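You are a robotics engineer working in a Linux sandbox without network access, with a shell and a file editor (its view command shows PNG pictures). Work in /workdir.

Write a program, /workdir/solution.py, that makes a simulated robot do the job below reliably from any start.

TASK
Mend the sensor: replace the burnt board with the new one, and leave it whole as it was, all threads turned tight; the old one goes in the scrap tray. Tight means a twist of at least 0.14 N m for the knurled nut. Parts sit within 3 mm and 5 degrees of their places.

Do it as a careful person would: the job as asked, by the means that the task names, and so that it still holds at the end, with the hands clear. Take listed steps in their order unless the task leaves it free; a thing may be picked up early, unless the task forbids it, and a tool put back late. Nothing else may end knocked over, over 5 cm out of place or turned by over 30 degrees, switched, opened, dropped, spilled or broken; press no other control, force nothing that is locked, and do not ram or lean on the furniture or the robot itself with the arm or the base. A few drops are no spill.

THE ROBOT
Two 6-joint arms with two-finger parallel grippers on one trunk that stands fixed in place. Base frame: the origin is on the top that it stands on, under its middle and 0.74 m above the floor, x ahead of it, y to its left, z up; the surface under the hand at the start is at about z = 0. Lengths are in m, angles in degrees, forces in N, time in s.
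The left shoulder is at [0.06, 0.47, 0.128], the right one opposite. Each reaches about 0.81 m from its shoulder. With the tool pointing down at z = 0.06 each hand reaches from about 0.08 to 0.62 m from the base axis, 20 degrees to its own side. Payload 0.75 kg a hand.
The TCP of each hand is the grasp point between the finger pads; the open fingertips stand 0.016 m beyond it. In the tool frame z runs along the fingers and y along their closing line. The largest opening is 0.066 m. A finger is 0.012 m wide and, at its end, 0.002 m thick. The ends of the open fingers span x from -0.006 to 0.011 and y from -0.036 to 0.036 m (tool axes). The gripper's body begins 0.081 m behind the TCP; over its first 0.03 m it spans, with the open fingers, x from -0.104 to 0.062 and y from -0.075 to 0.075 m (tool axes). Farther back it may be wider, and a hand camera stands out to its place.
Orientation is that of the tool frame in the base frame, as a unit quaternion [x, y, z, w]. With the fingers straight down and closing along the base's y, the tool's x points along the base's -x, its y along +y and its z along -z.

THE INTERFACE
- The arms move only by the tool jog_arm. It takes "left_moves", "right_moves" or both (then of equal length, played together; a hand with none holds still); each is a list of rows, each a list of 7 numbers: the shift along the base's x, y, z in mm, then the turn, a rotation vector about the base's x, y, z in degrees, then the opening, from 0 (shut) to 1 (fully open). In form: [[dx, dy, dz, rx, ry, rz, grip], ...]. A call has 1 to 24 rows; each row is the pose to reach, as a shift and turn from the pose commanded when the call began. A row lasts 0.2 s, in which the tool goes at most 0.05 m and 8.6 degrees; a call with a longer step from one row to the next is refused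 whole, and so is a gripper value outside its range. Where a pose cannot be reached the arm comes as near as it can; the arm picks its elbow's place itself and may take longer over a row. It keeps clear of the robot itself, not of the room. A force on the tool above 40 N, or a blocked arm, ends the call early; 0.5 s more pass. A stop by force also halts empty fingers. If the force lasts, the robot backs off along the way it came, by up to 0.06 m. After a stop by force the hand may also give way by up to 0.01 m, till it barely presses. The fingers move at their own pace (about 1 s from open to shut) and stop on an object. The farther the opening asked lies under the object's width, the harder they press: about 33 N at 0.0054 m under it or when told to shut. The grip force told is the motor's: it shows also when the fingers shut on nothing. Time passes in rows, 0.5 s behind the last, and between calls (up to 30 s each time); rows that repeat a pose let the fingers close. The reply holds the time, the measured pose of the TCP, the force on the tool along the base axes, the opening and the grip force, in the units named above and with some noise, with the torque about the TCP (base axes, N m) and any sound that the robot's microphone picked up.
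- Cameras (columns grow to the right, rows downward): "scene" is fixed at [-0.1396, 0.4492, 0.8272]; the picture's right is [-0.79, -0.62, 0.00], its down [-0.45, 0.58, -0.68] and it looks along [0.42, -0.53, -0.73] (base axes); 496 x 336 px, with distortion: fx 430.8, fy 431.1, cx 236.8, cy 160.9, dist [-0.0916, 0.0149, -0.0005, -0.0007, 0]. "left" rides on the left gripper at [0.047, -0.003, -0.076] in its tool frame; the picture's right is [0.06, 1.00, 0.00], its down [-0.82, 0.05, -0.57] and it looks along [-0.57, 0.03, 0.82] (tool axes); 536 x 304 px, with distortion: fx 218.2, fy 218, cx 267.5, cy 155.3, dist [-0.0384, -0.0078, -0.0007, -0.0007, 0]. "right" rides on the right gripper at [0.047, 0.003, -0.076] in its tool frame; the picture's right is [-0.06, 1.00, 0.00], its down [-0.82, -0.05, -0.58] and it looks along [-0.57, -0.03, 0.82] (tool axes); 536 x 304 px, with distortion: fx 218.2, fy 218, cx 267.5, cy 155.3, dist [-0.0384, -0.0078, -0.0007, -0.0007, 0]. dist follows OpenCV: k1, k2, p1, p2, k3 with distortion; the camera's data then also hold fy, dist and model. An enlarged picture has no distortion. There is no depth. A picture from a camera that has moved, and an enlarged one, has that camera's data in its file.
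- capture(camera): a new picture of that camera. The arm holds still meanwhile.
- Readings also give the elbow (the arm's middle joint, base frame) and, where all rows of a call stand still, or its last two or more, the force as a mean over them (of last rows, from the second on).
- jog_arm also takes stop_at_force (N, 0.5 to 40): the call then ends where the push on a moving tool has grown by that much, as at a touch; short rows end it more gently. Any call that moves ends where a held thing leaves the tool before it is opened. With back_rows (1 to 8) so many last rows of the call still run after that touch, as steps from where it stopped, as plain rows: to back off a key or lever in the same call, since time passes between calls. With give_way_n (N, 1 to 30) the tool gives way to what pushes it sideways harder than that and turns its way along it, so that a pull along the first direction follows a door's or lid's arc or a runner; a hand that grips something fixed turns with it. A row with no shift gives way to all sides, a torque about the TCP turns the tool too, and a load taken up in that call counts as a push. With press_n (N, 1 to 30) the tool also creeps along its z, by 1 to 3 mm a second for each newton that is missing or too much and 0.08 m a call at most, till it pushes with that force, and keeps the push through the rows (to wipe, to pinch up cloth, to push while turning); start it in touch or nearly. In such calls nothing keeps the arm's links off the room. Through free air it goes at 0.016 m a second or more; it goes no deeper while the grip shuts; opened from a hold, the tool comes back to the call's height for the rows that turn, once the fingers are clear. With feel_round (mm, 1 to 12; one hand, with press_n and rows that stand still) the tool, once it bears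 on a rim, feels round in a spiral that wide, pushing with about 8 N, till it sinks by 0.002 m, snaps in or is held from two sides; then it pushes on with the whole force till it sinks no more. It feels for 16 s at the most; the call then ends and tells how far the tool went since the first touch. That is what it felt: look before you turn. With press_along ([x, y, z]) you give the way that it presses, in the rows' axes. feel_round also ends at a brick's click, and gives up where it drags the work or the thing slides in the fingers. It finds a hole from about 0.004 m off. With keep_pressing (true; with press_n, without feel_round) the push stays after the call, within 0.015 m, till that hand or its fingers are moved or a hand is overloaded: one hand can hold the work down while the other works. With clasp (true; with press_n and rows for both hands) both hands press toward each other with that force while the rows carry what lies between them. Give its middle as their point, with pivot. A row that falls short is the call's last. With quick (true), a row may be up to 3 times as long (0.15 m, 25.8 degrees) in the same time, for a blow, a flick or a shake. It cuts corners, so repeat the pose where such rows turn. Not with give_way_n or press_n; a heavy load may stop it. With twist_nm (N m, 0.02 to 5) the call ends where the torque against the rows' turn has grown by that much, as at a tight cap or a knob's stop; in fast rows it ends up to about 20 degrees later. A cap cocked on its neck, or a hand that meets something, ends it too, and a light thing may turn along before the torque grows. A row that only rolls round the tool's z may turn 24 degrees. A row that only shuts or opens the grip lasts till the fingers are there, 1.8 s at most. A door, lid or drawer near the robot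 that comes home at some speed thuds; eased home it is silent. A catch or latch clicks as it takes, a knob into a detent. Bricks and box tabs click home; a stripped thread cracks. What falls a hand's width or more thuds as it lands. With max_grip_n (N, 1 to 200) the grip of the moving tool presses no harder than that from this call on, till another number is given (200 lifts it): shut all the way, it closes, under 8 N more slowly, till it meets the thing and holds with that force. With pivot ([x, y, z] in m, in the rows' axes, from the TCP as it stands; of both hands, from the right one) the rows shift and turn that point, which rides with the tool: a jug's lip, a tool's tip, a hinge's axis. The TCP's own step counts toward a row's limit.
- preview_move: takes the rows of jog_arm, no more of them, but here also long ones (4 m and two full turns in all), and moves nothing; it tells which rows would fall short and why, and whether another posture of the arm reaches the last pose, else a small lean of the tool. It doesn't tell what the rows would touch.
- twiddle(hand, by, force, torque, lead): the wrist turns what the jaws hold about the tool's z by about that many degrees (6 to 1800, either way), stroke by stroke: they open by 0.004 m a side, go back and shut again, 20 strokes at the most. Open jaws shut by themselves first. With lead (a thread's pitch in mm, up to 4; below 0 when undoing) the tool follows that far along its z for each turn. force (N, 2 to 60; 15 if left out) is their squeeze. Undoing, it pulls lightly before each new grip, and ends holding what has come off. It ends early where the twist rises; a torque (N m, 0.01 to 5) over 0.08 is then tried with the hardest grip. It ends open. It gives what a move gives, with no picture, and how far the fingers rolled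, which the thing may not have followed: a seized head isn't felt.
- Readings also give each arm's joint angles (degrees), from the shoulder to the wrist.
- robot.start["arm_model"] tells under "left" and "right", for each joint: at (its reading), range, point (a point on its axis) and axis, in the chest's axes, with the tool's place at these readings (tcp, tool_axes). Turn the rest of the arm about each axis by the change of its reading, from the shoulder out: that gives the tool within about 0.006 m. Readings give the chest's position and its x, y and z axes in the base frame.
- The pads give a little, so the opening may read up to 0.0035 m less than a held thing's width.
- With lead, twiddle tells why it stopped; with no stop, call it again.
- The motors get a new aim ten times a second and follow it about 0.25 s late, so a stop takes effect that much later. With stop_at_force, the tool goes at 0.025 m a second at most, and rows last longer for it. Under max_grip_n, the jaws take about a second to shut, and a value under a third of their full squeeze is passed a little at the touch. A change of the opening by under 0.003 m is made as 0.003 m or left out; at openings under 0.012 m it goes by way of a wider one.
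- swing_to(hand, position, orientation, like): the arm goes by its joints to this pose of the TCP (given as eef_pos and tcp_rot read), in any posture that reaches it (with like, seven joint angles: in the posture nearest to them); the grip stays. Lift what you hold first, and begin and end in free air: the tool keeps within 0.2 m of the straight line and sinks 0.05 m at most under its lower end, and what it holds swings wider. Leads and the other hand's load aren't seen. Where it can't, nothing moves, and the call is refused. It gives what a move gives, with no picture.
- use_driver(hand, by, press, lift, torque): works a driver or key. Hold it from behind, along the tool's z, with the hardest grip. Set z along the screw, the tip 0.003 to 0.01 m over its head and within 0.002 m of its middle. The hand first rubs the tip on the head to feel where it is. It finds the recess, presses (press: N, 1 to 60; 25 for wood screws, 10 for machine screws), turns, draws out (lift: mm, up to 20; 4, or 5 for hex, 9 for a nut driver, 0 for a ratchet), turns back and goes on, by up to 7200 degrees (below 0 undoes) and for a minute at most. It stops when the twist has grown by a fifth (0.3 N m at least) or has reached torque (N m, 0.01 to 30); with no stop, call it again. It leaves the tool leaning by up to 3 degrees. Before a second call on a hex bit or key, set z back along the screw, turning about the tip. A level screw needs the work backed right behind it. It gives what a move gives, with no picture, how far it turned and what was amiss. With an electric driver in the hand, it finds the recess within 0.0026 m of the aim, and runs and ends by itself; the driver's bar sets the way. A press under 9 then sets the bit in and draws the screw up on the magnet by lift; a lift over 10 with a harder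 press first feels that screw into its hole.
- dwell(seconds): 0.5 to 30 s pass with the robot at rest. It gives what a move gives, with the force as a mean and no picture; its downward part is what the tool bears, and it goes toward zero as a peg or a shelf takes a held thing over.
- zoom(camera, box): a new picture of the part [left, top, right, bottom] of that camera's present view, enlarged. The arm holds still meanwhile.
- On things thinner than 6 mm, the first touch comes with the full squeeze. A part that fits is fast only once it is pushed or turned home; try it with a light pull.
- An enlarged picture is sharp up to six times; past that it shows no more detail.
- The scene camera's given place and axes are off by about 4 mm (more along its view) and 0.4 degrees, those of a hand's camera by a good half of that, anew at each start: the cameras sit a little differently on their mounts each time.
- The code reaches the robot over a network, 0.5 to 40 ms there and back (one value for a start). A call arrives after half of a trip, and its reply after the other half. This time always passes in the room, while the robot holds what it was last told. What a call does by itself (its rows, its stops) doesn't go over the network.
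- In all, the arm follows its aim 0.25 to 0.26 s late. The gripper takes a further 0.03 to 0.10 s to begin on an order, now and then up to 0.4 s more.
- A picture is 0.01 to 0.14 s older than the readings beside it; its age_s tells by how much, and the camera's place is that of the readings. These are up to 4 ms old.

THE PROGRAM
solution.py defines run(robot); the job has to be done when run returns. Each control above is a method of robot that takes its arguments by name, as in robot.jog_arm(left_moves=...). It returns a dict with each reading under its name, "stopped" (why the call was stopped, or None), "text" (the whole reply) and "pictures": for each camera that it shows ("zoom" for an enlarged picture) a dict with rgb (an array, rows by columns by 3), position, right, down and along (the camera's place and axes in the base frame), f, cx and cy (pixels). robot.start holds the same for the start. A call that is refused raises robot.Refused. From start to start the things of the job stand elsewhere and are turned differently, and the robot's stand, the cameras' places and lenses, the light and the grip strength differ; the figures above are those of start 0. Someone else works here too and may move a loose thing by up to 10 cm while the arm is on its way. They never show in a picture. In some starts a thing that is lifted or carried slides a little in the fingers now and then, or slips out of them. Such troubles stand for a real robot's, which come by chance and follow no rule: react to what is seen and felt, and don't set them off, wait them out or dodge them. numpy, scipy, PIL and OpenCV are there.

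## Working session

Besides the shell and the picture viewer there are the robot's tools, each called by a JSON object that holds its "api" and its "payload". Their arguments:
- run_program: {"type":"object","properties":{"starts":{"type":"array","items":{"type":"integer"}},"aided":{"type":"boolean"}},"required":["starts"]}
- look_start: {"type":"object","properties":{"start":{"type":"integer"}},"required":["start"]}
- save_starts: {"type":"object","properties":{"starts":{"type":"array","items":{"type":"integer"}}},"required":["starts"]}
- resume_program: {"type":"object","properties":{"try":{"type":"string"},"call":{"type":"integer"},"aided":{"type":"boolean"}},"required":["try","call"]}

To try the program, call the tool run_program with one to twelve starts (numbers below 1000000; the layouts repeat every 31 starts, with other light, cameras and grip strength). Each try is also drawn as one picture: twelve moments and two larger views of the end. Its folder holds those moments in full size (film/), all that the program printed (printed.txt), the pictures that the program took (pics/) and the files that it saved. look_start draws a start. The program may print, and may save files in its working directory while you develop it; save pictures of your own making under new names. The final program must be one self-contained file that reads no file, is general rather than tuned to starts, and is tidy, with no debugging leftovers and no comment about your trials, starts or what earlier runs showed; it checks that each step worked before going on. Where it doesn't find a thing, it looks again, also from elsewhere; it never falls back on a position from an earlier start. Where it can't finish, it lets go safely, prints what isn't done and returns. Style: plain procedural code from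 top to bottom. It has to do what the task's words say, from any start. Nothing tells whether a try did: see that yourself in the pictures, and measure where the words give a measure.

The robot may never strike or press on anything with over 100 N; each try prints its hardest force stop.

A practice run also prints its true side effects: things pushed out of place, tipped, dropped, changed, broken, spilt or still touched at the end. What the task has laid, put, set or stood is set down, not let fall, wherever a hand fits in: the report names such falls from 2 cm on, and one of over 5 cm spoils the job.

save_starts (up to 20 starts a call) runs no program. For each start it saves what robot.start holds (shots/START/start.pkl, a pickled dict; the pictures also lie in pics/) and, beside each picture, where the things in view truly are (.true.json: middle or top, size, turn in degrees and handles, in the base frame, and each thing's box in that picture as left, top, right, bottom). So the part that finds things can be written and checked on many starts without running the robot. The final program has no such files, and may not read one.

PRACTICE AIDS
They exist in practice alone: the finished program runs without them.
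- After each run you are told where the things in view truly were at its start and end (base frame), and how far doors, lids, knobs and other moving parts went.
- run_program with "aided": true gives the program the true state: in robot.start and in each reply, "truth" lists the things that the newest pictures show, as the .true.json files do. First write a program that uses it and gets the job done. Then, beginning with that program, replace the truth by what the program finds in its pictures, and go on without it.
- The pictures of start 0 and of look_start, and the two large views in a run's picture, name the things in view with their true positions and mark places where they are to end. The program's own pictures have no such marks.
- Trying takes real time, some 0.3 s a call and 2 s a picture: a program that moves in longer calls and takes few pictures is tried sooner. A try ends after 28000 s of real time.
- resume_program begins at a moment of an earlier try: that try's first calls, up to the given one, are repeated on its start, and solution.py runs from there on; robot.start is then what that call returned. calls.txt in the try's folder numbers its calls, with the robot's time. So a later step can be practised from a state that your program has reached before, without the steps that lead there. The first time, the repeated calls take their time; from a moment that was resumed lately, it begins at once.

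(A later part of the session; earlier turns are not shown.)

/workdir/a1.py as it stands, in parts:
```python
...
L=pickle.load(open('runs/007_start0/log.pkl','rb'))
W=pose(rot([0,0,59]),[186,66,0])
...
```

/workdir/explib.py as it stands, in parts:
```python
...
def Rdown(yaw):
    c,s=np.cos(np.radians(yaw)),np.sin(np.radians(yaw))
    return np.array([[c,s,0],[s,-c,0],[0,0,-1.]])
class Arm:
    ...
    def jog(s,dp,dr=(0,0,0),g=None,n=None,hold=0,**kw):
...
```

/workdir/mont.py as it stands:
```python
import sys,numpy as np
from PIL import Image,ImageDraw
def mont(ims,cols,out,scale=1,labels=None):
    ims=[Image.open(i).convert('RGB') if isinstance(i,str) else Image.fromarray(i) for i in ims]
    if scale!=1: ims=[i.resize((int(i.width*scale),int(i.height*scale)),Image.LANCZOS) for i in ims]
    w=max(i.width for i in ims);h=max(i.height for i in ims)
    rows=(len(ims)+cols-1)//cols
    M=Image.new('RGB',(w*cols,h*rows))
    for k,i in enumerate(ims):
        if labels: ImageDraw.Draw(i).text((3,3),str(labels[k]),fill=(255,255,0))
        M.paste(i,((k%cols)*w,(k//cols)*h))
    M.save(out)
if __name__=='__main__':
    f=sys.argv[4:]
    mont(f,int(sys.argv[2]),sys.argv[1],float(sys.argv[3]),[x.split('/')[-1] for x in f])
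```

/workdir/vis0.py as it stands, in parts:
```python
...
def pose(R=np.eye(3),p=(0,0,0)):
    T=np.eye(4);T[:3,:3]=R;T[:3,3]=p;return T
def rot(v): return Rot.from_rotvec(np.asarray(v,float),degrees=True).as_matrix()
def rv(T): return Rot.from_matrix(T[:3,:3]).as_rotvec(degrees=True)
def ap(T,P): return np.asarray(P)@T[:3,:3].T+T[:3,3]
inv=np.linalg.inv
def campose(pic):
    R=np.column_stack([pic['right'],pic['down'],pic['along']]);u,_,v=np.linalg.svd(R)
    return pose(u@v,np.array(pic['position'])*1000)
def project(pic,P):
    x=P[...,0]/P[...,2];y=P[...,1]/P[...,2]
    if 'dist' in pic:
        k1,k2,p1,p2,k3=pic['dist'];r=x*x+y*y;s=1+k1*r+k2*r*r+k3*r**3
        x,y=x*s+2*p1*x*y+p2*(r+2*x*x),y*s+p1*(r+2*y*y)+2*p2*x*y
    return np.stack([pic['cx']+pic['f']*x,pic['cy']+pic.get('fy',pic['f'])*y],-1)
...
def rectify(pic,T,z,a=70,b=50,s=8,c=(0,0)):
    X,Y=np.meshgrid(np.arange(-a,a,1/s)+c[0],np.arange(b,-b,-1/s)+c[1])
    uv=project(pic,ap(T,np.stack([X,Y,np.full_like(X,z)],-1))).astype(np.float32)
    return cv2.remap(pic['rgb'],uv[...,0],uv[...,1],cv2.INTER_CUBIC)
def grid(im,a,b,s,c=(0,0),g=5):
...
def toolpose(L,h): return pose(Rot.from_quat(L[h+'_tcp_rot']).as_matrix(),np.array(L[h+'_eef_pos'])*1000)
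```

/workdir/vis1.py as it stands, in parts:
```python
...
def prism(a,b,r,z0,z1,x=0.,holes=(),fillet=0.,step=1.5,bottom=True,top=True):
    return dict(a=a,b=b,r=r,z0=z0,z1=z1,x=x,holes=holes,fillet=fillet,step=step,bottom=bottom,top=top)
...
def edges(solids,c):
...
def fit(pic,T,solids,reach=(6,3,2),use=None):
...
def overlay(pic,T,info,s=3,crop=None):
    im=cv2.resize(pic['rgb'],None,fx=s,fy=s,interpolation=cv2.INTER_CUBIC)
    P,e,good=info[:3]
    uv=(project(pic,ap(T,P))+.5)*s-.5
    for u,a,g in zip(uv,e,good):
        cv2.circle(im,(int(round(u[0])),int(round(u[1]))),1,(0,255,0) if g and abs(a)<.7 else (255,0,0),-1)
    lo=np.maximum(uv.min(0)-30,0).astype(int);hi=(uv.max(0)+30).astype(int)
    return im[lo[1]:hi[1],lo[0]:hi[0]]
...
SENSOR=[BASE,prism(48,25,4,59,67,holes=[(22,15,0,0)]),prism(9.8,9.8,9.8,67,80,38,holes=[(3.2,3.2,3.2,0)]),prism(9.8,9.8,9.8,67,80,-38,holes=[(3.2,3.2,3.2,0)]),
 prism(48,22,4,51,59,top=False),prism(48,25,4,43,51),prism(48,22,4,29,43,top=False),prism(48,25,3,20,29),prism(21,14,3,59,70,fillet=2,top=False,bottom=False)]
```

View /workdir/tmp/m.png

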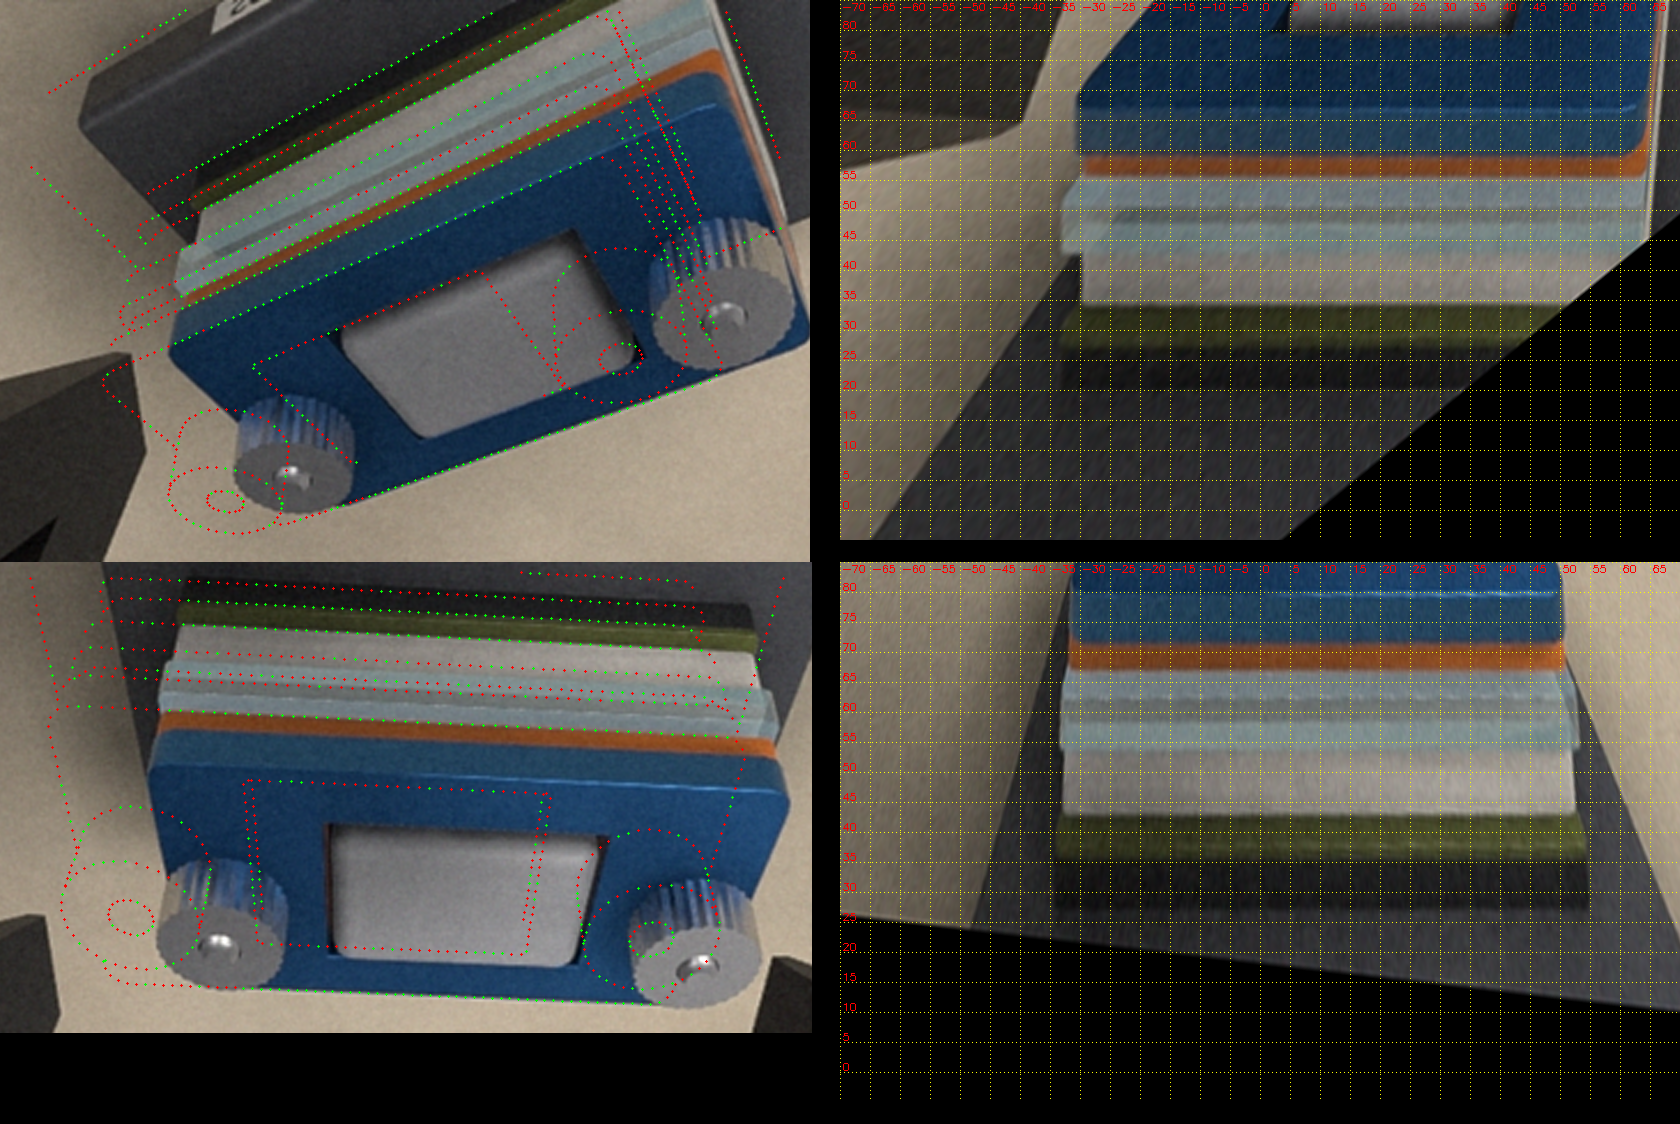

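```bash
cd /workdir; cat >> vis1.py <<'E'
def edgemaps(pic,blur):
    img=np.log(pic['rgb'].astype(np.float32)+25)*100
    gx=cv2.Sobel(cv2.GaussianBlur(img,(0,0),1.0),cv2.CV_32F,1,0)/8;gy=cv2.Sobel(cv2.GaussianBlur(img,(0,0),1.0),cv2.CV_32F,0,1)/8
    mag=np.sqrt((gx**2+gy**2).sum(2))+1e-6
    M=[]
    for k in range(12):
        a=k*np.pi/12;g=np.linalg.norm(gx*np.cos(a)+gy*np.sin(a),axis=2)
        m=((g/mag)**12*np.clip((g-1.5)/8,0,1)).astype(np.float32)
        if blur>1: m=cv2.GaussianBlur(cv2.dilate(m,cv2.getStructuringElement(cv2.MORPH_ELLIPSE,(2*int(blur/2)+1,)*2)),(0,0),blur/2)
        m[[0,-1]]=m[:,[0,-1]]=.15
        M.append(m)
    return np.array(M)
def score(pic,M,Ts,P,Tg):
    Q=np.einsum('hij,nj->hni',Ts[:,:3,:3],P)+Ts[:,None,:3,3]
    uv=project(pic,Q);t=project(pic,Q+.2*np.einsum('hij,nj->hni',Ts[:,:3,:3],Tg))-uv
    k=np.round(np.arctan2(-t[...,0],t[...,1])/np.pi*12).astype(int)%12
    u=np.round(uv[...,0]).astype(int).clip(0,M.shape[2]-1);v=np.round(uv[...,1]).astype(int).clip(0,M.shape[1]-1)
    return M[k,v,u].mean(1)
def search(pic,T,solids,sig,use=None,zc=50,seed=0,n=1500,blurs=(8,6,4,3,2,1)):
    rng=np.random.default_rng(seed);sig=np.array(sig,float)
    X=rng.normal(size=(n,6))*sig
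    def poses(X):
        D=np.tile(np.eye(4),(len(X),1,1));R=Rot.from_rotvec(X[:,3:],degrees=True).as_matrix()
        D[:,:3,:3]=R;D[:,:3,3]=X[:,:3]+[0,0,zc]-R[:,:,2]*zc
        return T@D
    Tb=T
    for blur in blurs:
        P,Tg,I=edges(solids,inv(Tb)[:3,3])
        k=np.nonzero(np.isin(I,use))[0] if use is not None else np.arange(len(P))
        k=k[::max(1,len(k)//200)]
        M=edgemaps(pic,blur)
        for rep in range(2):
            s=score(pic,M,poses(X),P[k],Tg[k]);o=np.argsort(-s)[:n//30]
            Tb=poses(X[o[:1]])[0];E=X[o]
            X=E[rng.integers(len(E),size=n)]+rng.multivariate_normal(np.zeros(6),np.cov(E.T)*.3+np.diag((sig*.02)**2),n)
            X[0]=E[0]
    return Tb,s[o[0]]
E
cat > a4.py <<'E'
from vis1 import *
from a1 import L,W,init,mont
import pickle,time
O=pickle.load(open('tmp/a3.pkl','rb'))
Wr=campose(L[6][2])@O[6][5]
ims=[];res={}
for i in (-4,-2):
    tag,rd,pic=L[i];T0=inv(campose(pic))@Wr
    t=time.time();T,s=search(pic,T0,SENSOR,[6,6,6,3,3,2],use=[0,1,2,3]);print(s,time.time()-t)
    pic=L[i+1][2]
    T,s=search(pic,T,SENSOR,[1,1,1,1,1,1],use=[0,1,2,3]);print(s)
    best=fit(pic,T,SENSOR,reach=(2,2))
    print(best[1:3]);res[i+1]=best[0]
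    ims.append(overlay(pic,best[0],best[3],2.3))
    T=best[0]@pose(np.array([[1,0,0],[0,0,-1],[0,1,0.]]))
    ims.append(grid(rectify(pic,T,-25,70,45,6,c=(0,40)),70,45,6,c=(0,40)))
mont(ims,2,'tmp/m.png')
E
python3 a4.py
```

```text
0.659668 2.1576027870178223
0.65258485
(np.float64(0.7237209302325581), np.float64(0.323466003906917))
0.70567983 1.907151699066162
0.63311154
(np.float64(0.7384937238493724), np.float64(0.3064396644827906))
```

View /workdir/tmp/m.png

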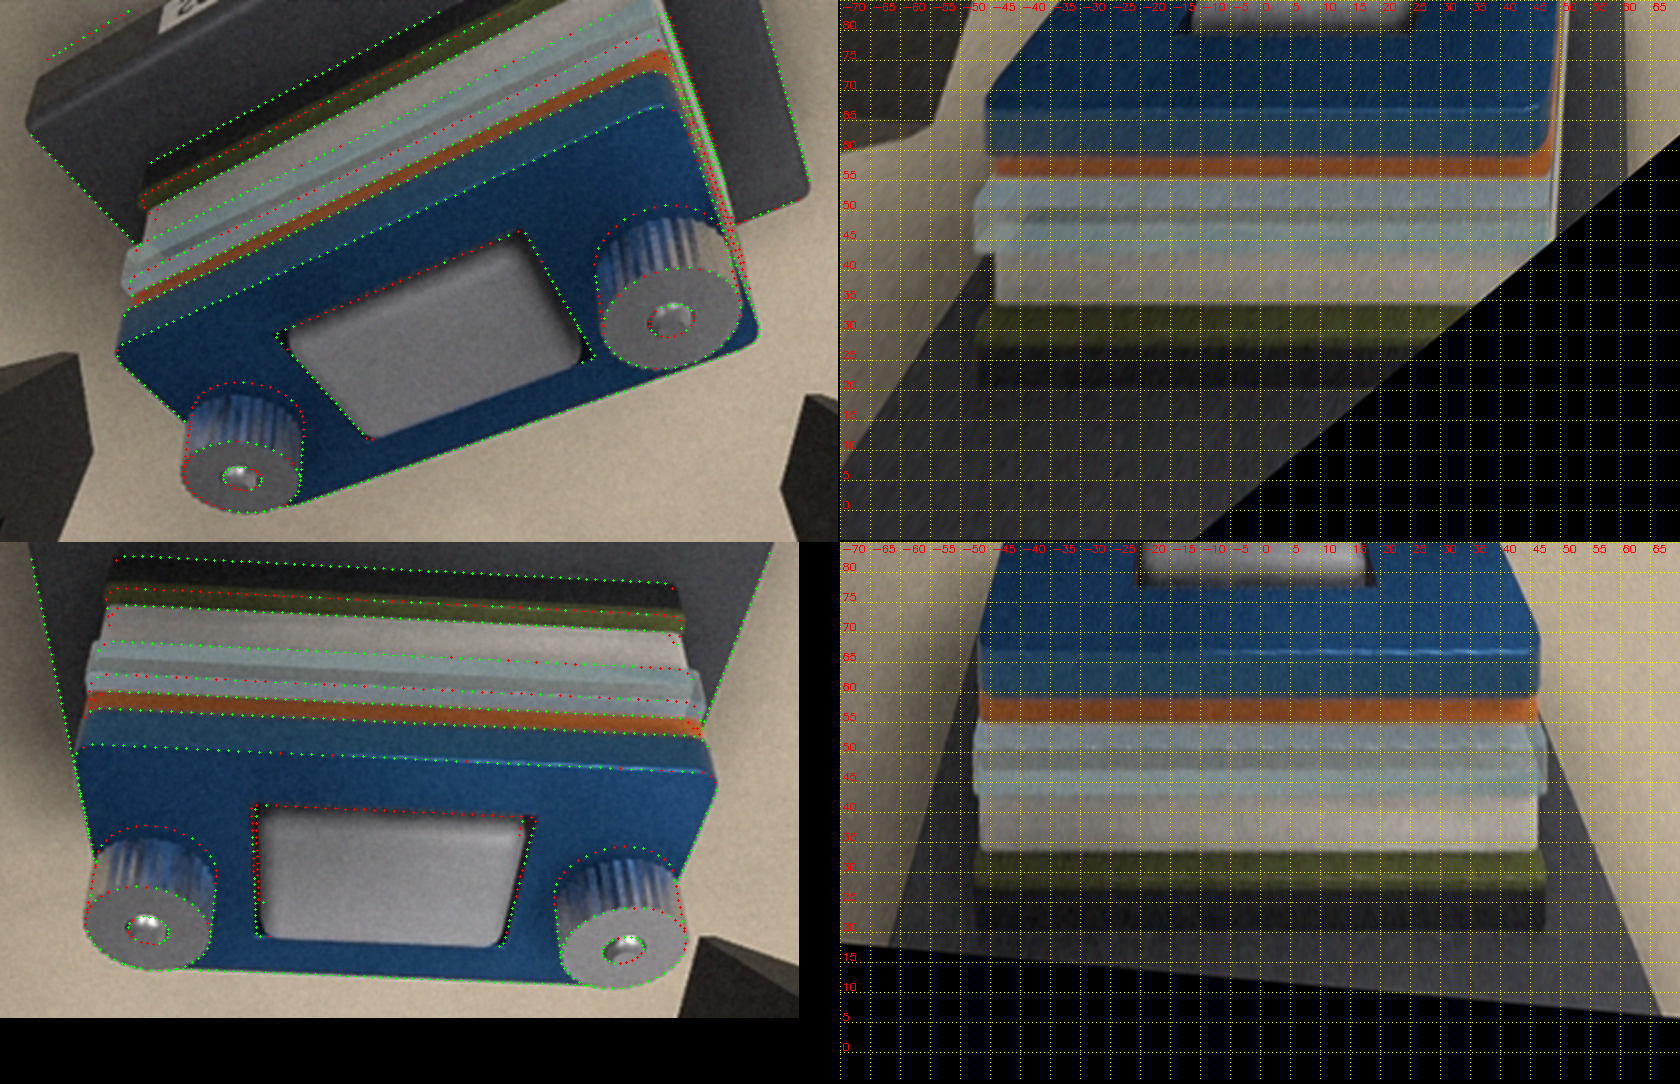

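```bash
cd /workdir; cat > a5.py <<'E'
from vis1 import *
from a1 import L,W,init,mont
import pickle,time
def model(q):
    return [prism(62,42,2,q[0],20,fillet=q[1]),prism(48,25,4,59,67,holes=[(q[2],q[3],0,0)]),prism(q[4],q[4],q[4],69,q[5],38,holes=[(3.2,3.2,3.2,0)]),prism(q[4],q[4],q[4],69,q[5],-38,holes=[(3.2,3.2,3.2,0)])]+SENSOR[4:]
q=[4,2,22,15,9.8,80]
S=model(q)
O=pickle.load(open('tmp/a3.pkl','rb'))
Wr=campose(L[6][2])@O[6][5]
out=[]
for i in [0,1,5,6]+list(range(10,len(L))):
    tag,rd,pic=L[i];T0=inv(campose(pic))@Wr
    T,s=search(pic,T0,S,[5,5,5,2.5,2.5,2] if tag!='rep' else [1,1,1,1,1,.5],use=[0,1,2,3],n=900)
    T,f,e,info=fit(pic,T,S,reach=(2,2),use=[0,1,2,3])
    Tt=toolpose(rd,'left');X=inv(Tt)@campose(pic)
    true=W@inv(T)@inv(X)
    E=inv(Tt)@true
    print(tag,'%.2f %.2f %.2f'%(s,f,e),'read',Tt[:3,3].round(),'err',true[:3,3]-Tt[:3,3],'rot(tool)',rv(E))
    out.append((tag,f,rd,Tt,true,T,X,i))
pickle.dump(out,open('tmp/a5.pkl','wb'))
sel=[o for o in out if o[0]!='rep']
for j,vals in enumerate(([2,3,4,5,6],[1,1.5,2],[21.5,22,22.5],[14.5,15,15.5],[9.6,9.8,10],[79,79.5,80,80.5])):
    r=[]
    for v in vals:
        q2=list(q);q2[j]=v
        r.append(np.mean([fit(L[o[7]][2],o[5],model(q2),reach=(2,),use=[0,1,2,3])[1:3] for o in sel[::2]+sel[-3:]],0)*100)
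    print(j,vals,np.array(r).T)
E
python3 a5.py
```

```text
fing 0.78 0.77 0.31 read [206.  99. 199.] err [ 4.59 -3.45  3.52] rot(tool) [-3.03  1.34 -0.59]
fing 0.77 0.81 0.33 read [206.  98. 199.] err [ 4.51 -3.25  3.56] rot(tool) [-3.04  1.3  -0.59]
fing 0.78 0.81 0.32 read [207.  98. 199.] err [ 4.54 -3.21  3.51] rot(tool) [-3.02  1.34 -0.58]
geo 0.76 0.78 0.32 read [203.  97. 122.] err [ 2.84 -5.58  3.79] rot(tool) [-2.98  2.23  0.48]
rep 0.75 0.77 0.31 read [202.  96. 124.] err [ 2.96 -5.65  4.38] rot(tool) [-3.08  2.09  0.42]
rep 0.73 0.77 0.33 read [200.  98. 119.] err [ 2.75 -5.16  4.05] rot(tool) [-3.15  2.09  0.49]
rep 0.74 0.77 0.32 read [201.  98. 119.] err [ 3.22 -5.71  3.73] rot(tool) [-2.99  2.2   0.49]
rep 0.71 0.77 0.30 read [202.  96. 117.] err [ 2.94 -5.53  4.2 ] rot(tool) [-3.14  2.14  0.42]
rep 0.72 0.78 0.31 read [202.  96. 117.] err [ 2.94 -5.65  3.78] rot(tool) [-3.03  2.1   0.5 ]
rep 0.75 0.79 0.31 read [201.  94. 119.] err [ 2.77 -5.35  3.89] rot(tool) [-2.99  2.01  0.4 ]
rep 0.71 0.77 0.30 read [203.  97. 115.] err [ 3.21 -5.72  4.63] rot(tool) [-3.16  2.17  0.41]
rep 0.73 0.76 0.30 read [202.  97. 115.] err [ 2.92 -5.44  3.91] rot(tool) [-2.93  2.22  0.39]
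rep 0.73 0.75 0.33 read [201.  98. 119.] err [ 2.72 -5.63  3.95] rot(tool) [-3.12  2.14  0.45]
rep 0.72 0.78 0.33 read [201.  98. 119.] err [ 3.24 -5.13  4.01] rot(tool) [-3.19  2.28  0.41]
rep 0.74 0.77 0.30 read [202.  94. 122.] err [ 2.76 -5.61  4.19] rot(tool) [-2.99  2.02  0.42]
rep 0.73 0.77 0.33 read [201.  98. 120.] err [ 2.77 -5.57  3.59] rot(tool) [-2.95  2.23  0.5 ]
rep 0.73 0.79 0.33 read [201.  97. 120.] err [ 3.14 -5.67  4.03] rot(tool) [-3.09  2.15  0.41]
rep 0.73 0.75 0.32 read [200.  99. 119.] err [ 3.14 -5.63  3.85] rot(tool) [-3.03  2.27  0.51]
rep 0.75 0.76 0.31 read [203.  96. 122.] err [ 2.77 -5.33  4.54] rot(tool) [-3.07  2.15  0.26]
rep 0.74 0.77 0.32 read [201.  99. 119.] err [ 2.73 -5.53  3.67] rot(tool) [-3.03  2.29  0.44]
rep 0.72 0.75 0.31 read [202.  98. 120.] err [ 2.74 -5.38  3.69] rot(tool) [-3.07  2.21  0.45]
rep 0.73 0.76 0.32 read [202.  96. 118.] err [ 3.03 -5.66  4.04] rot(tool) [-3.01  2.14  0.51]
rep 0.73 0.73 0.28 read [202.  99. 117.] err [ 2.72 -5.39  4.18] rot(tool) [-3.18  2.23  0.47]
rep 0.72 0.78 0.28 read [203.  95. 116.] err [ 3.44 -5.34  4.43] rot(tool) [-3.    2.05  0.37]
rep 0.75 0.75 0.32 read [202.  98. 121.] err [ 2.8  -5.62  3.71] rot(tool) [-2.95  2.26  0.55]
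rep 0.72 0.75 0.33 read [202.  99. 120.] err [ 2.8  -5.44  4.25] rot(tool) [-3.2   2.27  0.46]
rep 0.73 0.76 0.30 read [202.  96. 119.] err [ 2.77 -5.19  4.38] rot(tool) [-3.1   2.11  0.4 ]
rep 0.73 0.77 0.30 read [199.  99. 116.] err [ 2.68 -5.7   3.58] rot(tool) [-3.    2.25  0.45]
var 0.74 0.78 0.31 read [239. 102. 160.] err [ 5.07 -3.6   3.96] rot(tool) [-2.14  1.88  0.28]
var 0.72 0.74 0.32 read [225.  90. 170.] err [ 2.81 -4.94  5.51] rot(tool) [-3.72  0.88 -0.59]
var 0.81 0.74 0.31 read [177.  95. 142.] err [ 3.98 -3.77  2.54] rot(tool) [-3.44  1.05 -0.01]
var 0.80 0.79 0.28 read [196.  93. 174.] err [ 4.29 -4.23  3.86] rot(tool) [-3.17  1.41 -0.65]
var 0.68 0.76 0.35 read [249.  96. 135.] err [ 4.02 -3.44  3.5 ] rot(tool) [-3.1   1.6  -0.31]
var 0.75 0.83 0.29 read [250. 137. 156.] err [ 5.01 -4.03  4.42] rot(tool) [-2.71  1.97 -0.3 ]
var 0.77 0.81 0.28 read [226. 128. 134.] err [ 4.58 -2.74  2.79] rot(tool) [-2.87  1.73  0.26]
var 0.75 0.72 0.30 read [214.  87. 155.] err [ 2.41 -4.57  5.08] rot(tool) [-3.54  0.34 -0.06]
var 0.79 0.74 0.31 read [220.  70. 164.] err [ 3.63 -4.6   3.33] rot(tool) [-3.06  1.63 -0.8 ]
var 0.82 0.76 0.32 read [188. 122. 132.] err [ 3.72 -4.12  4.1 ] rot(tool) [-3.62  0.72  0.26]
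var 0.80 0.78 0.29 read [177. 110. 157.] err [ 4.38 -4.78  3.72] rot(tool) [-2.63  1.76  0.16]
var 0.72 0.78 0.30 read [227.  76. 153.] err [ 2.87 -4.35  3.95] rot(tool) [-3.48  0.94 -0.35]
var 0.71 0.69 0.26 read [234. 138. 130.] err [ 3.74 -3.91  4.29] rot(tool) [-3.18  0.5   0.62]
var 0.77 0.75 0.30 read [222. 114. 133.] err [ 3.94 -3.87  4.35] rot(tool) [-3.39  0.75  0.17]
var 0.78 0.78 0.28 read [210. 108. 155.] err [ 4.24 -3.39  3.04] rot(tool) [-2.66  1.7  -0.03]
var 0.78 0.81 0.29 read [235. 107. 184.] err [ 4.48 -1.94  2.94] rot(tool) [-2.87  1.41 -0.21]
side 0.69 0.81 0.30 read [157. 120. 140.] err [-1.68 -4.87  5.27] rot(tool) [-1.96 -2.84  1.33]
side 0.71 0.70 0.27 read [157. 120. 140.] err [-1.75 -5.18  4.49] rot(tool) [-2.04 -2.94  1.43]
side 0.74 0.74 0.30 read [134.  97. 140.] err [-3.42 -7.81  7.49] rot(tool) [-0.06 -3.85  0.71]
side 0.69 0.76 0.29 read [134.  97. 140.] err [-3.58 -8.11  6.47] rot(tool) [-0.01 -4.07  0.66]
0 [2, 3, 4, 5, 6] [[74.67 75.63 76.25 76.45 76.3 ]
 [30.16 30.3  29.99 29.59 29.61]]
1 [1, 1.5, 2] [[74.72 75.61 76.25]
 [30.89 30.39 29.99]]
2 [21.5, 22, 22.5] [[75.89 76.25 76.07]
 [29.88 29.99 29.92]]
3 [14.5, 15, 15.5] [[76.53 76.25 79.11]
 [30.21 29.99 29.95]]
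4 [9.6, 9.8, 10] [[74.02 76.25 76.12]
 [30.59 29.99 29.56]]
5 [79, 79.5, 80, 80.5] [[72.78 75.26 76.25 74.96]
 [30.53 30.44 29.99 29.61]]
```

```bash
cd /workdir; cat > kin.py <<'E'
from vis0 import *
JJ=[0,1,3,4,5,6]
class Kin:
    def __init__(s,start,h):
        m=start['arm_model'][h];s.at=np.array(m['at'])[JJ]
        C=pose(np.array(start['chest axes']).T,np.array(start['chest position'])*1000)
        s.pt=ap(C,np.array(m['point'])[JJ]*1000);s.ax=np.array(m['axis'])[JJ]@C[:3,:3].T
        s.ax/=np.linalg.norm(s.ax,axis=1)[:,None]
        u,_,v=np.linalg.svd(np.array(m['tool_axes']).T)
        s.T0=C@pose(u@v,np.array(m['tcp'])*1000)
    def fk(s,q):
        T=np.eye(4);J=np.zeros((6,6));pts=[];axs=[]
        for j in range(6):
            pts.append(ap(T,s.pt[j]));axs.append(T[:3,:3]@s.ax[j])
            R=rot(s.ax[j]*(q[j]-s.at[j]));T=T@pose(R,s.pt[j]-R@s.pt[j])
        T=T@s.T0
        for j in range(6):
            J[:3,j]=np.cross(axs[j],T[:3,3]-pts[j])*np.pi/180;J[3:,j]=axs[j]
        return T,J
    def ik(s,Tg,q):
        q=np.array(q,float)
        for i in range(12):
            T,J=s.fk(q);e=np.r_[Tg[:3,3]-T[:3,3],rv(Tg@inv(T))]
            q+=np.linalg.solve(J,e)
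        return q
E
cat > a6.py <<'E'
from kin import *
import pickle
st=pickle.load(open('shots/0/start.pkl','rb'));K=Kin(st,'left')
O=pickle.load(open('tmp/a5.pkl','rb'))
for k,(tag,f,rd,Tt,true,T,X,i) in enumerate(O):
    if tag=='rep' and k>14: continue
    q=np.array(rd['left_joint angles'])[JJ]
    q1=K.ik(Tt,q);q2=K.ik(true,q)
    print(tag,q,'ik-q',(q1-q).round(1),'dq',q2-q1,X[:3,3].round(1))
E
python3 a6.py
```

```text
fing [ 68.5   7.9  85.6   0.   86.7 -52.8] ik-q [ 0.   0.1 -0.  -0.   0.   0.1] dq [ 1.02 -0.14 -0.42 -2.94 -0.96  1.79] [ 47.6  -3.2 -75.8]
fing [ 68.5   7.9  85.6   0.   86.5 -52.8] ik-q [ 0.1  0.1 -0.  -0.  -0.   0.1] dq [ 1.01 -0.2  -0.34 -2.92 -1.    1.79] [ 47.7  -2.9 -75.7]
fing [ 68.5   7.9  85.5   0.   86.5 -52.8] ik-q [ 0.   0.1 -0.1 -0.   0.1 -0.1] dq [ 1.01 -0.19 -0.35 -2.93 -0.99  1.78] [ 47.6  -3.3 -75.8]
geo [ 69.1  10.7  96.7  -0.1  73.  -51.7] ik-q [ 0.1  0.1 -0.1 -0.1 -0.   0. ] dq [ 1.68  0.36 -1.17 -3.77 -0.01  2.28] [ 47.7  -2.9 -76. ]
rep [ 69.4  10.7  96.3  -0.4  73.4 -51.6] ik-q [-0.   0.  -0.   0.1  0.  -0.1] dq [ 1.64  0.25 -1.13 -3.72 -0.1   2.25] [ 47.3  -3.  -75.8]
rep [ 69.5  10.8  97.2  -0.3  72.6 -51.8] ik-q [-0.   0.1 -0.1 -0.   0.  -0. ] dq [ 1.67  0.12 -0.89 -3.78 -0.28  2.29] [ 47.4  -2.8 -75.6]
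rep [ 69.4  10.8  97.1  -0.3  72.6 -51.8] ik-q [-0.1 -0.   0.1  0.1 -0.1 -0.1] dq [ 1.63  0.37 -1.18 -3.76 -0.06  2.24] [ 47.2  -3.1 -75.7]
rep [ 69.3  11.7  96.4  -0.4  73.2 -51.8] ik-q [ 0.1  0.  -0.  -0.   0.  -0.1] dq [ 1.66  0.2  -1.03 -3.77 -0.17  2.3 ] [ 47.6  -3.1 -75.8]
rep [ 69.4  11.5  96.7  -0.2  72.6 -51.6] ik-q [-0.1 -0.1  0.   0.   0.  -0.1] dq [ 1.63  0.28 -1.08 -3.7  -0.16  2.22] [ 47.4  -2.9 -75.5]
rep [ 69.6  11.9  95.8  -0.2  73.7 -51.4] ik-q [ 0.   0.  -0.1 -0.1  0.   0. ] dq [ 1.58  0.22 -1.02 -3.57 -0.16  2.15] [ 47.7  -3.1 -75.7]
rep [ 69.4  12.   96.3  -0.8  73.3 -51.5] ik-q [ 0.   0.  -0.  -0.1  0.1  0.1] dq [ 1.65  0.23 -1.16 -3.8  -0.04  2.29] [ 47.7  -3.1 -75.4]
rep [ 69.   12.   96.4   0.5  73.4 -52.1] ik-q [-0.   0.  -0.1 -0.   0.1 -0.1] dq [ 1.63  0.32 -1.2  -3.68  0.04  2.27] [ 47.6  -3.2 -75.6]
rep [ 69.4  10.9  97.2  -0.1  72.7 -51.8] ik-q [-0.  -0.  -0.1 -0.1  0.  -0. ] dq [ 1.71  0.23 -1.03 -3.79 -0.2   2.36] [ 47.6  -3.1 -75.8]
rep [ 69.5  11.2  96.7  -0.3  73.3 -51.7] ik-q [-0.1  0.  -0.   0.1  0.  -0.1] dq [ 1.68  0.2  -1.   -3.93 -0.16  2.37] [ 47.1  -3.1 -75.7]
rep [ 69.3  11.2  96.1   0.1  73.3 -52.2] ik-q [-0.1  0.1 -0.1  0.1  0.  -0. ] dq [ 1.6   0.23 -1.09 -3.59 -0.15  2.2 ] [ 47.4  -3.  -75.8]
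var [ 63.1   7.3  94.2   1.9  73.4 -70.8] ik-q [ 0.   0.  -0.1  0.1 -0.  -0. ] dq [ 0.84  0.01 -0.71 -2.7  -0.68  1.36] [ 47.4  -3.3 -75.8]
var [ 69.6  13.   84.4  -6.5  85.3 -40.4] ik-q [ 0.1  0.  -0.   0.  -0.   0. ] dq [ 1.46 -0.18 -0.52 -3.39 -0.77  2.24] [ 47.7  -2.6 -75.7]
var [ 70.1   9.5  94.6   5.1  78.1 -43.4] ik-q [ 0.   0.  -0.  -0.  -0.1 -0. ] dq [ 1.27 -0.21 -0.37 -3.3  -1.03  2.03] [ 47.6  -3.2 -75.9]
var [ 70.6  11.1  86.2  -0.9  86.5 -54.7] ik-q [-0.   0.1 -0.1 -0.   0.1 -0. ] dq [ 1.08 -0.22 -0.42 -2.96 -1.04  1.91] [ 47.3  -3.4 -75.8]
var [ 62.6  17.5  84.7   1.3  83.8 -54.4] ik-q [-0.   0.  -0.1  0.   0.1  0. ] dq [ 1.16 -0.24 -0.41 -3.05 -0.88  1.81] [ 47.7  -3.  -75.4]
var [ 62.5   7.4  94.5  -4.3  80.5 -68.2] ik-q [-0.   0.1  0.   0.  -0.  -0. ] dq [ 1.05 -0.21 -0.43 -2.87 -1.    1.79] [ 47.1  -3.4 -75.7]
var [ 62.1   7.3  99.2   3.9  74.9 -58.9] ik-q [ 0.   0.  -0.1 -0.1  0.   0.1] dq [ 1.14 -0.28 -0.28 -3.09 -1.    1.73] [ 47.3  -3.1 -75.5]
var [ 70.3  10.5  90.8  -4.7  77.1 -35.1] ik-q [ 0. -0.  0. -0.  0. -0.] dq [ 1.39 -0.33 -0.26 -3.25 -0.96  2.13] [ 47.4  -2.7 -75.8]
var [ 69.   18.6  77.3  -1.7  89.7 -56.9] ik-q [ 0.   0.  -0.   0.1 -0.  -0. ] dq [ 1.13 -0.09 -0.49 -2.97 -0.99  1.94] [ 47.4  -3.  -75.9]
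var [ 69.5   6.2 100.9   0.6  74.9 -38.4] ik-q [-0.   0.  -0.  -0.1  0.  -0. ] dq [ 1.43 -0.32 -0.37 -3.41 -0.9   2.07] [ 47.5  -3.  -75.7]
var [ 71.3   3.2 100.    1.2  73.9 -62.6] ik-q [ 0.   0.  -0.1  0.1  0.  -0.1] dq [ 1.1  -0.   -0.66 -2.99 -0.82  1.78] [ 47.4  -3.4 -75.8]
var [ 68.1  16.3  82.8  -2.3  83.6 -40.7] ik-q [-0.   0.  -0.1 -0.   0.1 -0. ] dq [ 1.34 -0.15 -0.43 -3.25 -0.83  2.03] [ 47.7  -2.6 -76. ]
var [ 63.8   2.1 106.7  -3.1  65.6 -45. ] ik-q [ 0.   0.1 -0.1 -0.1 -0.1  0.1] dq [ 1.17 -0.44 -0.03 -3.04 -1.29  1.8 ] [ 47.8  -3.  -75.9]
var [ 66.9   8.5  97.6  -2.9  74.1 -46.9] ik-q [-0.  -0.   0.   0.1 -0.1 -0.1] dq [ 1.14 -0.51 -0.01 -3.03 -1.32  1.8 ] [ 47.3  -3.1 -75.9]
var [ 66.    6.1  96.6   2.9  75.2 -64.8] ik-q [ 0.1 -0.1 -0.  -0.  -0.1  0.1] dq [ 1.03 -0.28 -0.22 -2.87 -1.17  1.84] [ 47.6  -2.8 -75.8]
var [ 61.2   7.1  89.7   6.1  80.9 -52. ] ik-q [ 0.1  0.1 -0.1 -0.1  0.   0.1] dq [ 1.03 -0.22 -0.38 -3.01 -0.83  1.78] [ 47.6  -2.9 -75.6]
side [ 77.9  -8.1 118.7  -8.   50.6  21. ] ik-q [-0.1 -0.  -0.   0.2 -0.1 -0.2] dq [ 2.28 -0.51  0.24 -4.74 -1.21  3.81] [ 47.4  -2.7 -76. ]
side [ 77.9  -8.1 118.7  -8.   50.6  21. ] ik-q [-0.1 -0.  -0.   0.2 -0.1 -0.2] dq [ 2.38 -0.44  0.36 -4.96 -1.44  3.98] [ 47.5  -2.8 -76. ]
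side [ 87.5  -0.7 110.4 -19.4  60.5  64.6] ik-q [ 0.   0.1 -0.1  0.1  0.  -0.1] dq [ 2.39  0.05 -0.56 -4.37 -0.19  3.51] [ 47.3  -2.2 -75.7]
side [ 87.5  -0.7 110.4 -19.4  60.5  64.6] ik-q [ 0.   0.1 -0.1  0.1  0.  -0.1] dq [ 2.5   0.1  -0.35 -4.66 -0.51  3.9 ] [ 47.3  -2.2 -75.7]
```

```bash
cd /workdir; cat > a7.py <<'E'
from kin import *
import pickle
from scipy.optimize import least_squares
st=pickle.load(open('shots/0/start.pkl','rb'));K=Kin(st,'left')
O=pickle.load(open('tmp/a5.pkl','rb'))
O=[o for k,o in enumerate(O) if o[0]!='rep' or k%4==0]
D=[]
for (tag,f,rd,Tt,true,T,X,i) in O:
    q=K.ik(Tt,np.array(rd['left_joint angles'])[JJ]);D.append((q,X,T,tag))
Xm=D[0][1]
def res(x,show=False):
    W=pose(rot([0,0,59+x[14]]),[186+x[12],66+x[13],0]);out=[]
    for q,X,T,tag in D:
        C=K.fk(q+x[:6])[0]@X@pose(rot(x[9:12]),x[6:9])
        E=inv(pose(p=[0,0,60]))@inv(W)@C@T@pose(p=[0,0,60])
        if show: print(tag,E[:3,3],rv(E))
        out+=[E[:3,3]/[.2,.2,.4],rv(E)/[.2,.2,.1]]
    return np.concatenate(out+[x[:6]/2,x[6:9]/2,x[9:12]/.25,x[12:15]/[.3,.3,.3]])
r=least_squares(res,np.zeros(15),loss='soft_l1');print(r.x);res(r.x,True)
E
python3 a7.py
```

```text
[ 1.76  0.5  -0.91 -3.64 -0.53  2.09  0.71 -1.67 -3.08 -0.68  0.1   0.02  0.04  0.01 -0.43]
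fing [-0.19  0.09  0.23] [-0.13 -0.23 -0.02]
fing [-0.27 -0.04  0.2 ] [-0.12 -0.26 -0.04]
fing [-0.38 -0.04  0.26] [-0.13 -0.24 -0.03]
geo [ 0.08 -0.33  0.39] [-0.13  0.84  0.16]
rep [ 0.19 -0.07 -0.25] [-0.03  0.7   0.13]
rep [ 0.23 -0.13  0.24] [-0.07  0.71  0.16]
rep [ 0.32 -0.26  0.13] [0.03 0.73 0.13]
rep [0.11 0.09 0.07] [-0.03  0.76  0.11]
rep [ 0.14 -0.37  0.33] [-0.02  0.8   0.13]
rep [ 0.24 -0.38  0.36] [-0.12  0.84  0.22]
var [-0.52  0.56 -0.57] [-0.09 -0.26  0.03]
var [ 0.09 -0.   -0.25] [ 0.01  0.08 -0.07]
var [-0.06  0.59 -0.13] [ 0.07 -0.04 -0.03]
var [ 0.11  0.29 -0.17] [ 0.01 -0.32 -0.1 ]
var [-0.07 -0.06 -0.82] [-0.03 -0.17  0.05]
var [ 0.08  0.08 -0.04] [ 0.12 -0.32 -0.07]
var [-0.37 -0.15 -0.06] [ 0.09 -0.11  0.05]
var [ 0.16 -0.38 -0.24] [-0.09 -0.09 -0.06]
var [0.26 0.22 0.21] [-0.05 -0.24 -0.05]
var [ 0.04 -0.03 -0.44] [0.07 0.03 0.08]
var [0.02 0.34 0.12] [-0.   -0.13 -0.08]
var [-0.01 -0.22 -0.02] [-0.16  0.03  0.03]
var [-0.07  0.1   0.22] [ 0.08 -0.27 -0.05]
var [-0.26  0.02 -0.23] [ 0.12 -0.35 -0.02]
var [0.02 0.13 0.04] [ 0.12 -0.34 -0.21]
var [-0.44  0.04 -0.65] [-0.13 -0.14 -0.04]
side [-0.24 -0.18  0.14] [ 0.17 -0.1  -0.07]
side [0.06 0.11 0.81] [ 0.32 -0.07 -0.01]
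side [-0.26 -0.03 -0.44] [-0.16 -0.1  -0.05]
side [0.15 0.31 0.36] [ 0.06 -0.17 -0.07]
```

```bash
cd /workdir; cat > e3.py <<'E'
def run(robot):
    rng=np.random.default_rng(1)
    log=[]
    for h,p,yaw in (('left',[.22,.1,.14],90),('right',[.22,-.15,.14],-100)):
        A=Arm(robot,h)
        A.jog((np.array(p)-A.cp)*1000,Rot.from_matrix(Rdown(yaw)@A.cR.T).as_rotvec(degrees=True))
        d0=np.zeros(3);r0=np.zeros(3)
        for k in range(70):
            if k%3==0: d=rng.normal(size=3)*6;r=rng.normal(size=3)*2
            elif k%3==1: d=d0+rng.normal(size=3)*1;r=r0+rng.normal(size=3)*.3
            A.jog(d-d0,r-r0,hold=0 if k%3<2 else 3);d0,r0=d,r
            log.append((h,k,A.cp.copy(),A.cR.copy(),{k:v for k,v in A.last.items() if k not in('truth','pictures')}))
        print(A.last['text'])
        A.jog([0,100 if h=='left' else -100,60])
    pickle.dump(({k:v for k,v in robot.start.items() if k!='pictures'},log),open('log.pkl','wb'))
E
cat explib.py e3.py > solution.py
```

```text
(no output)
```

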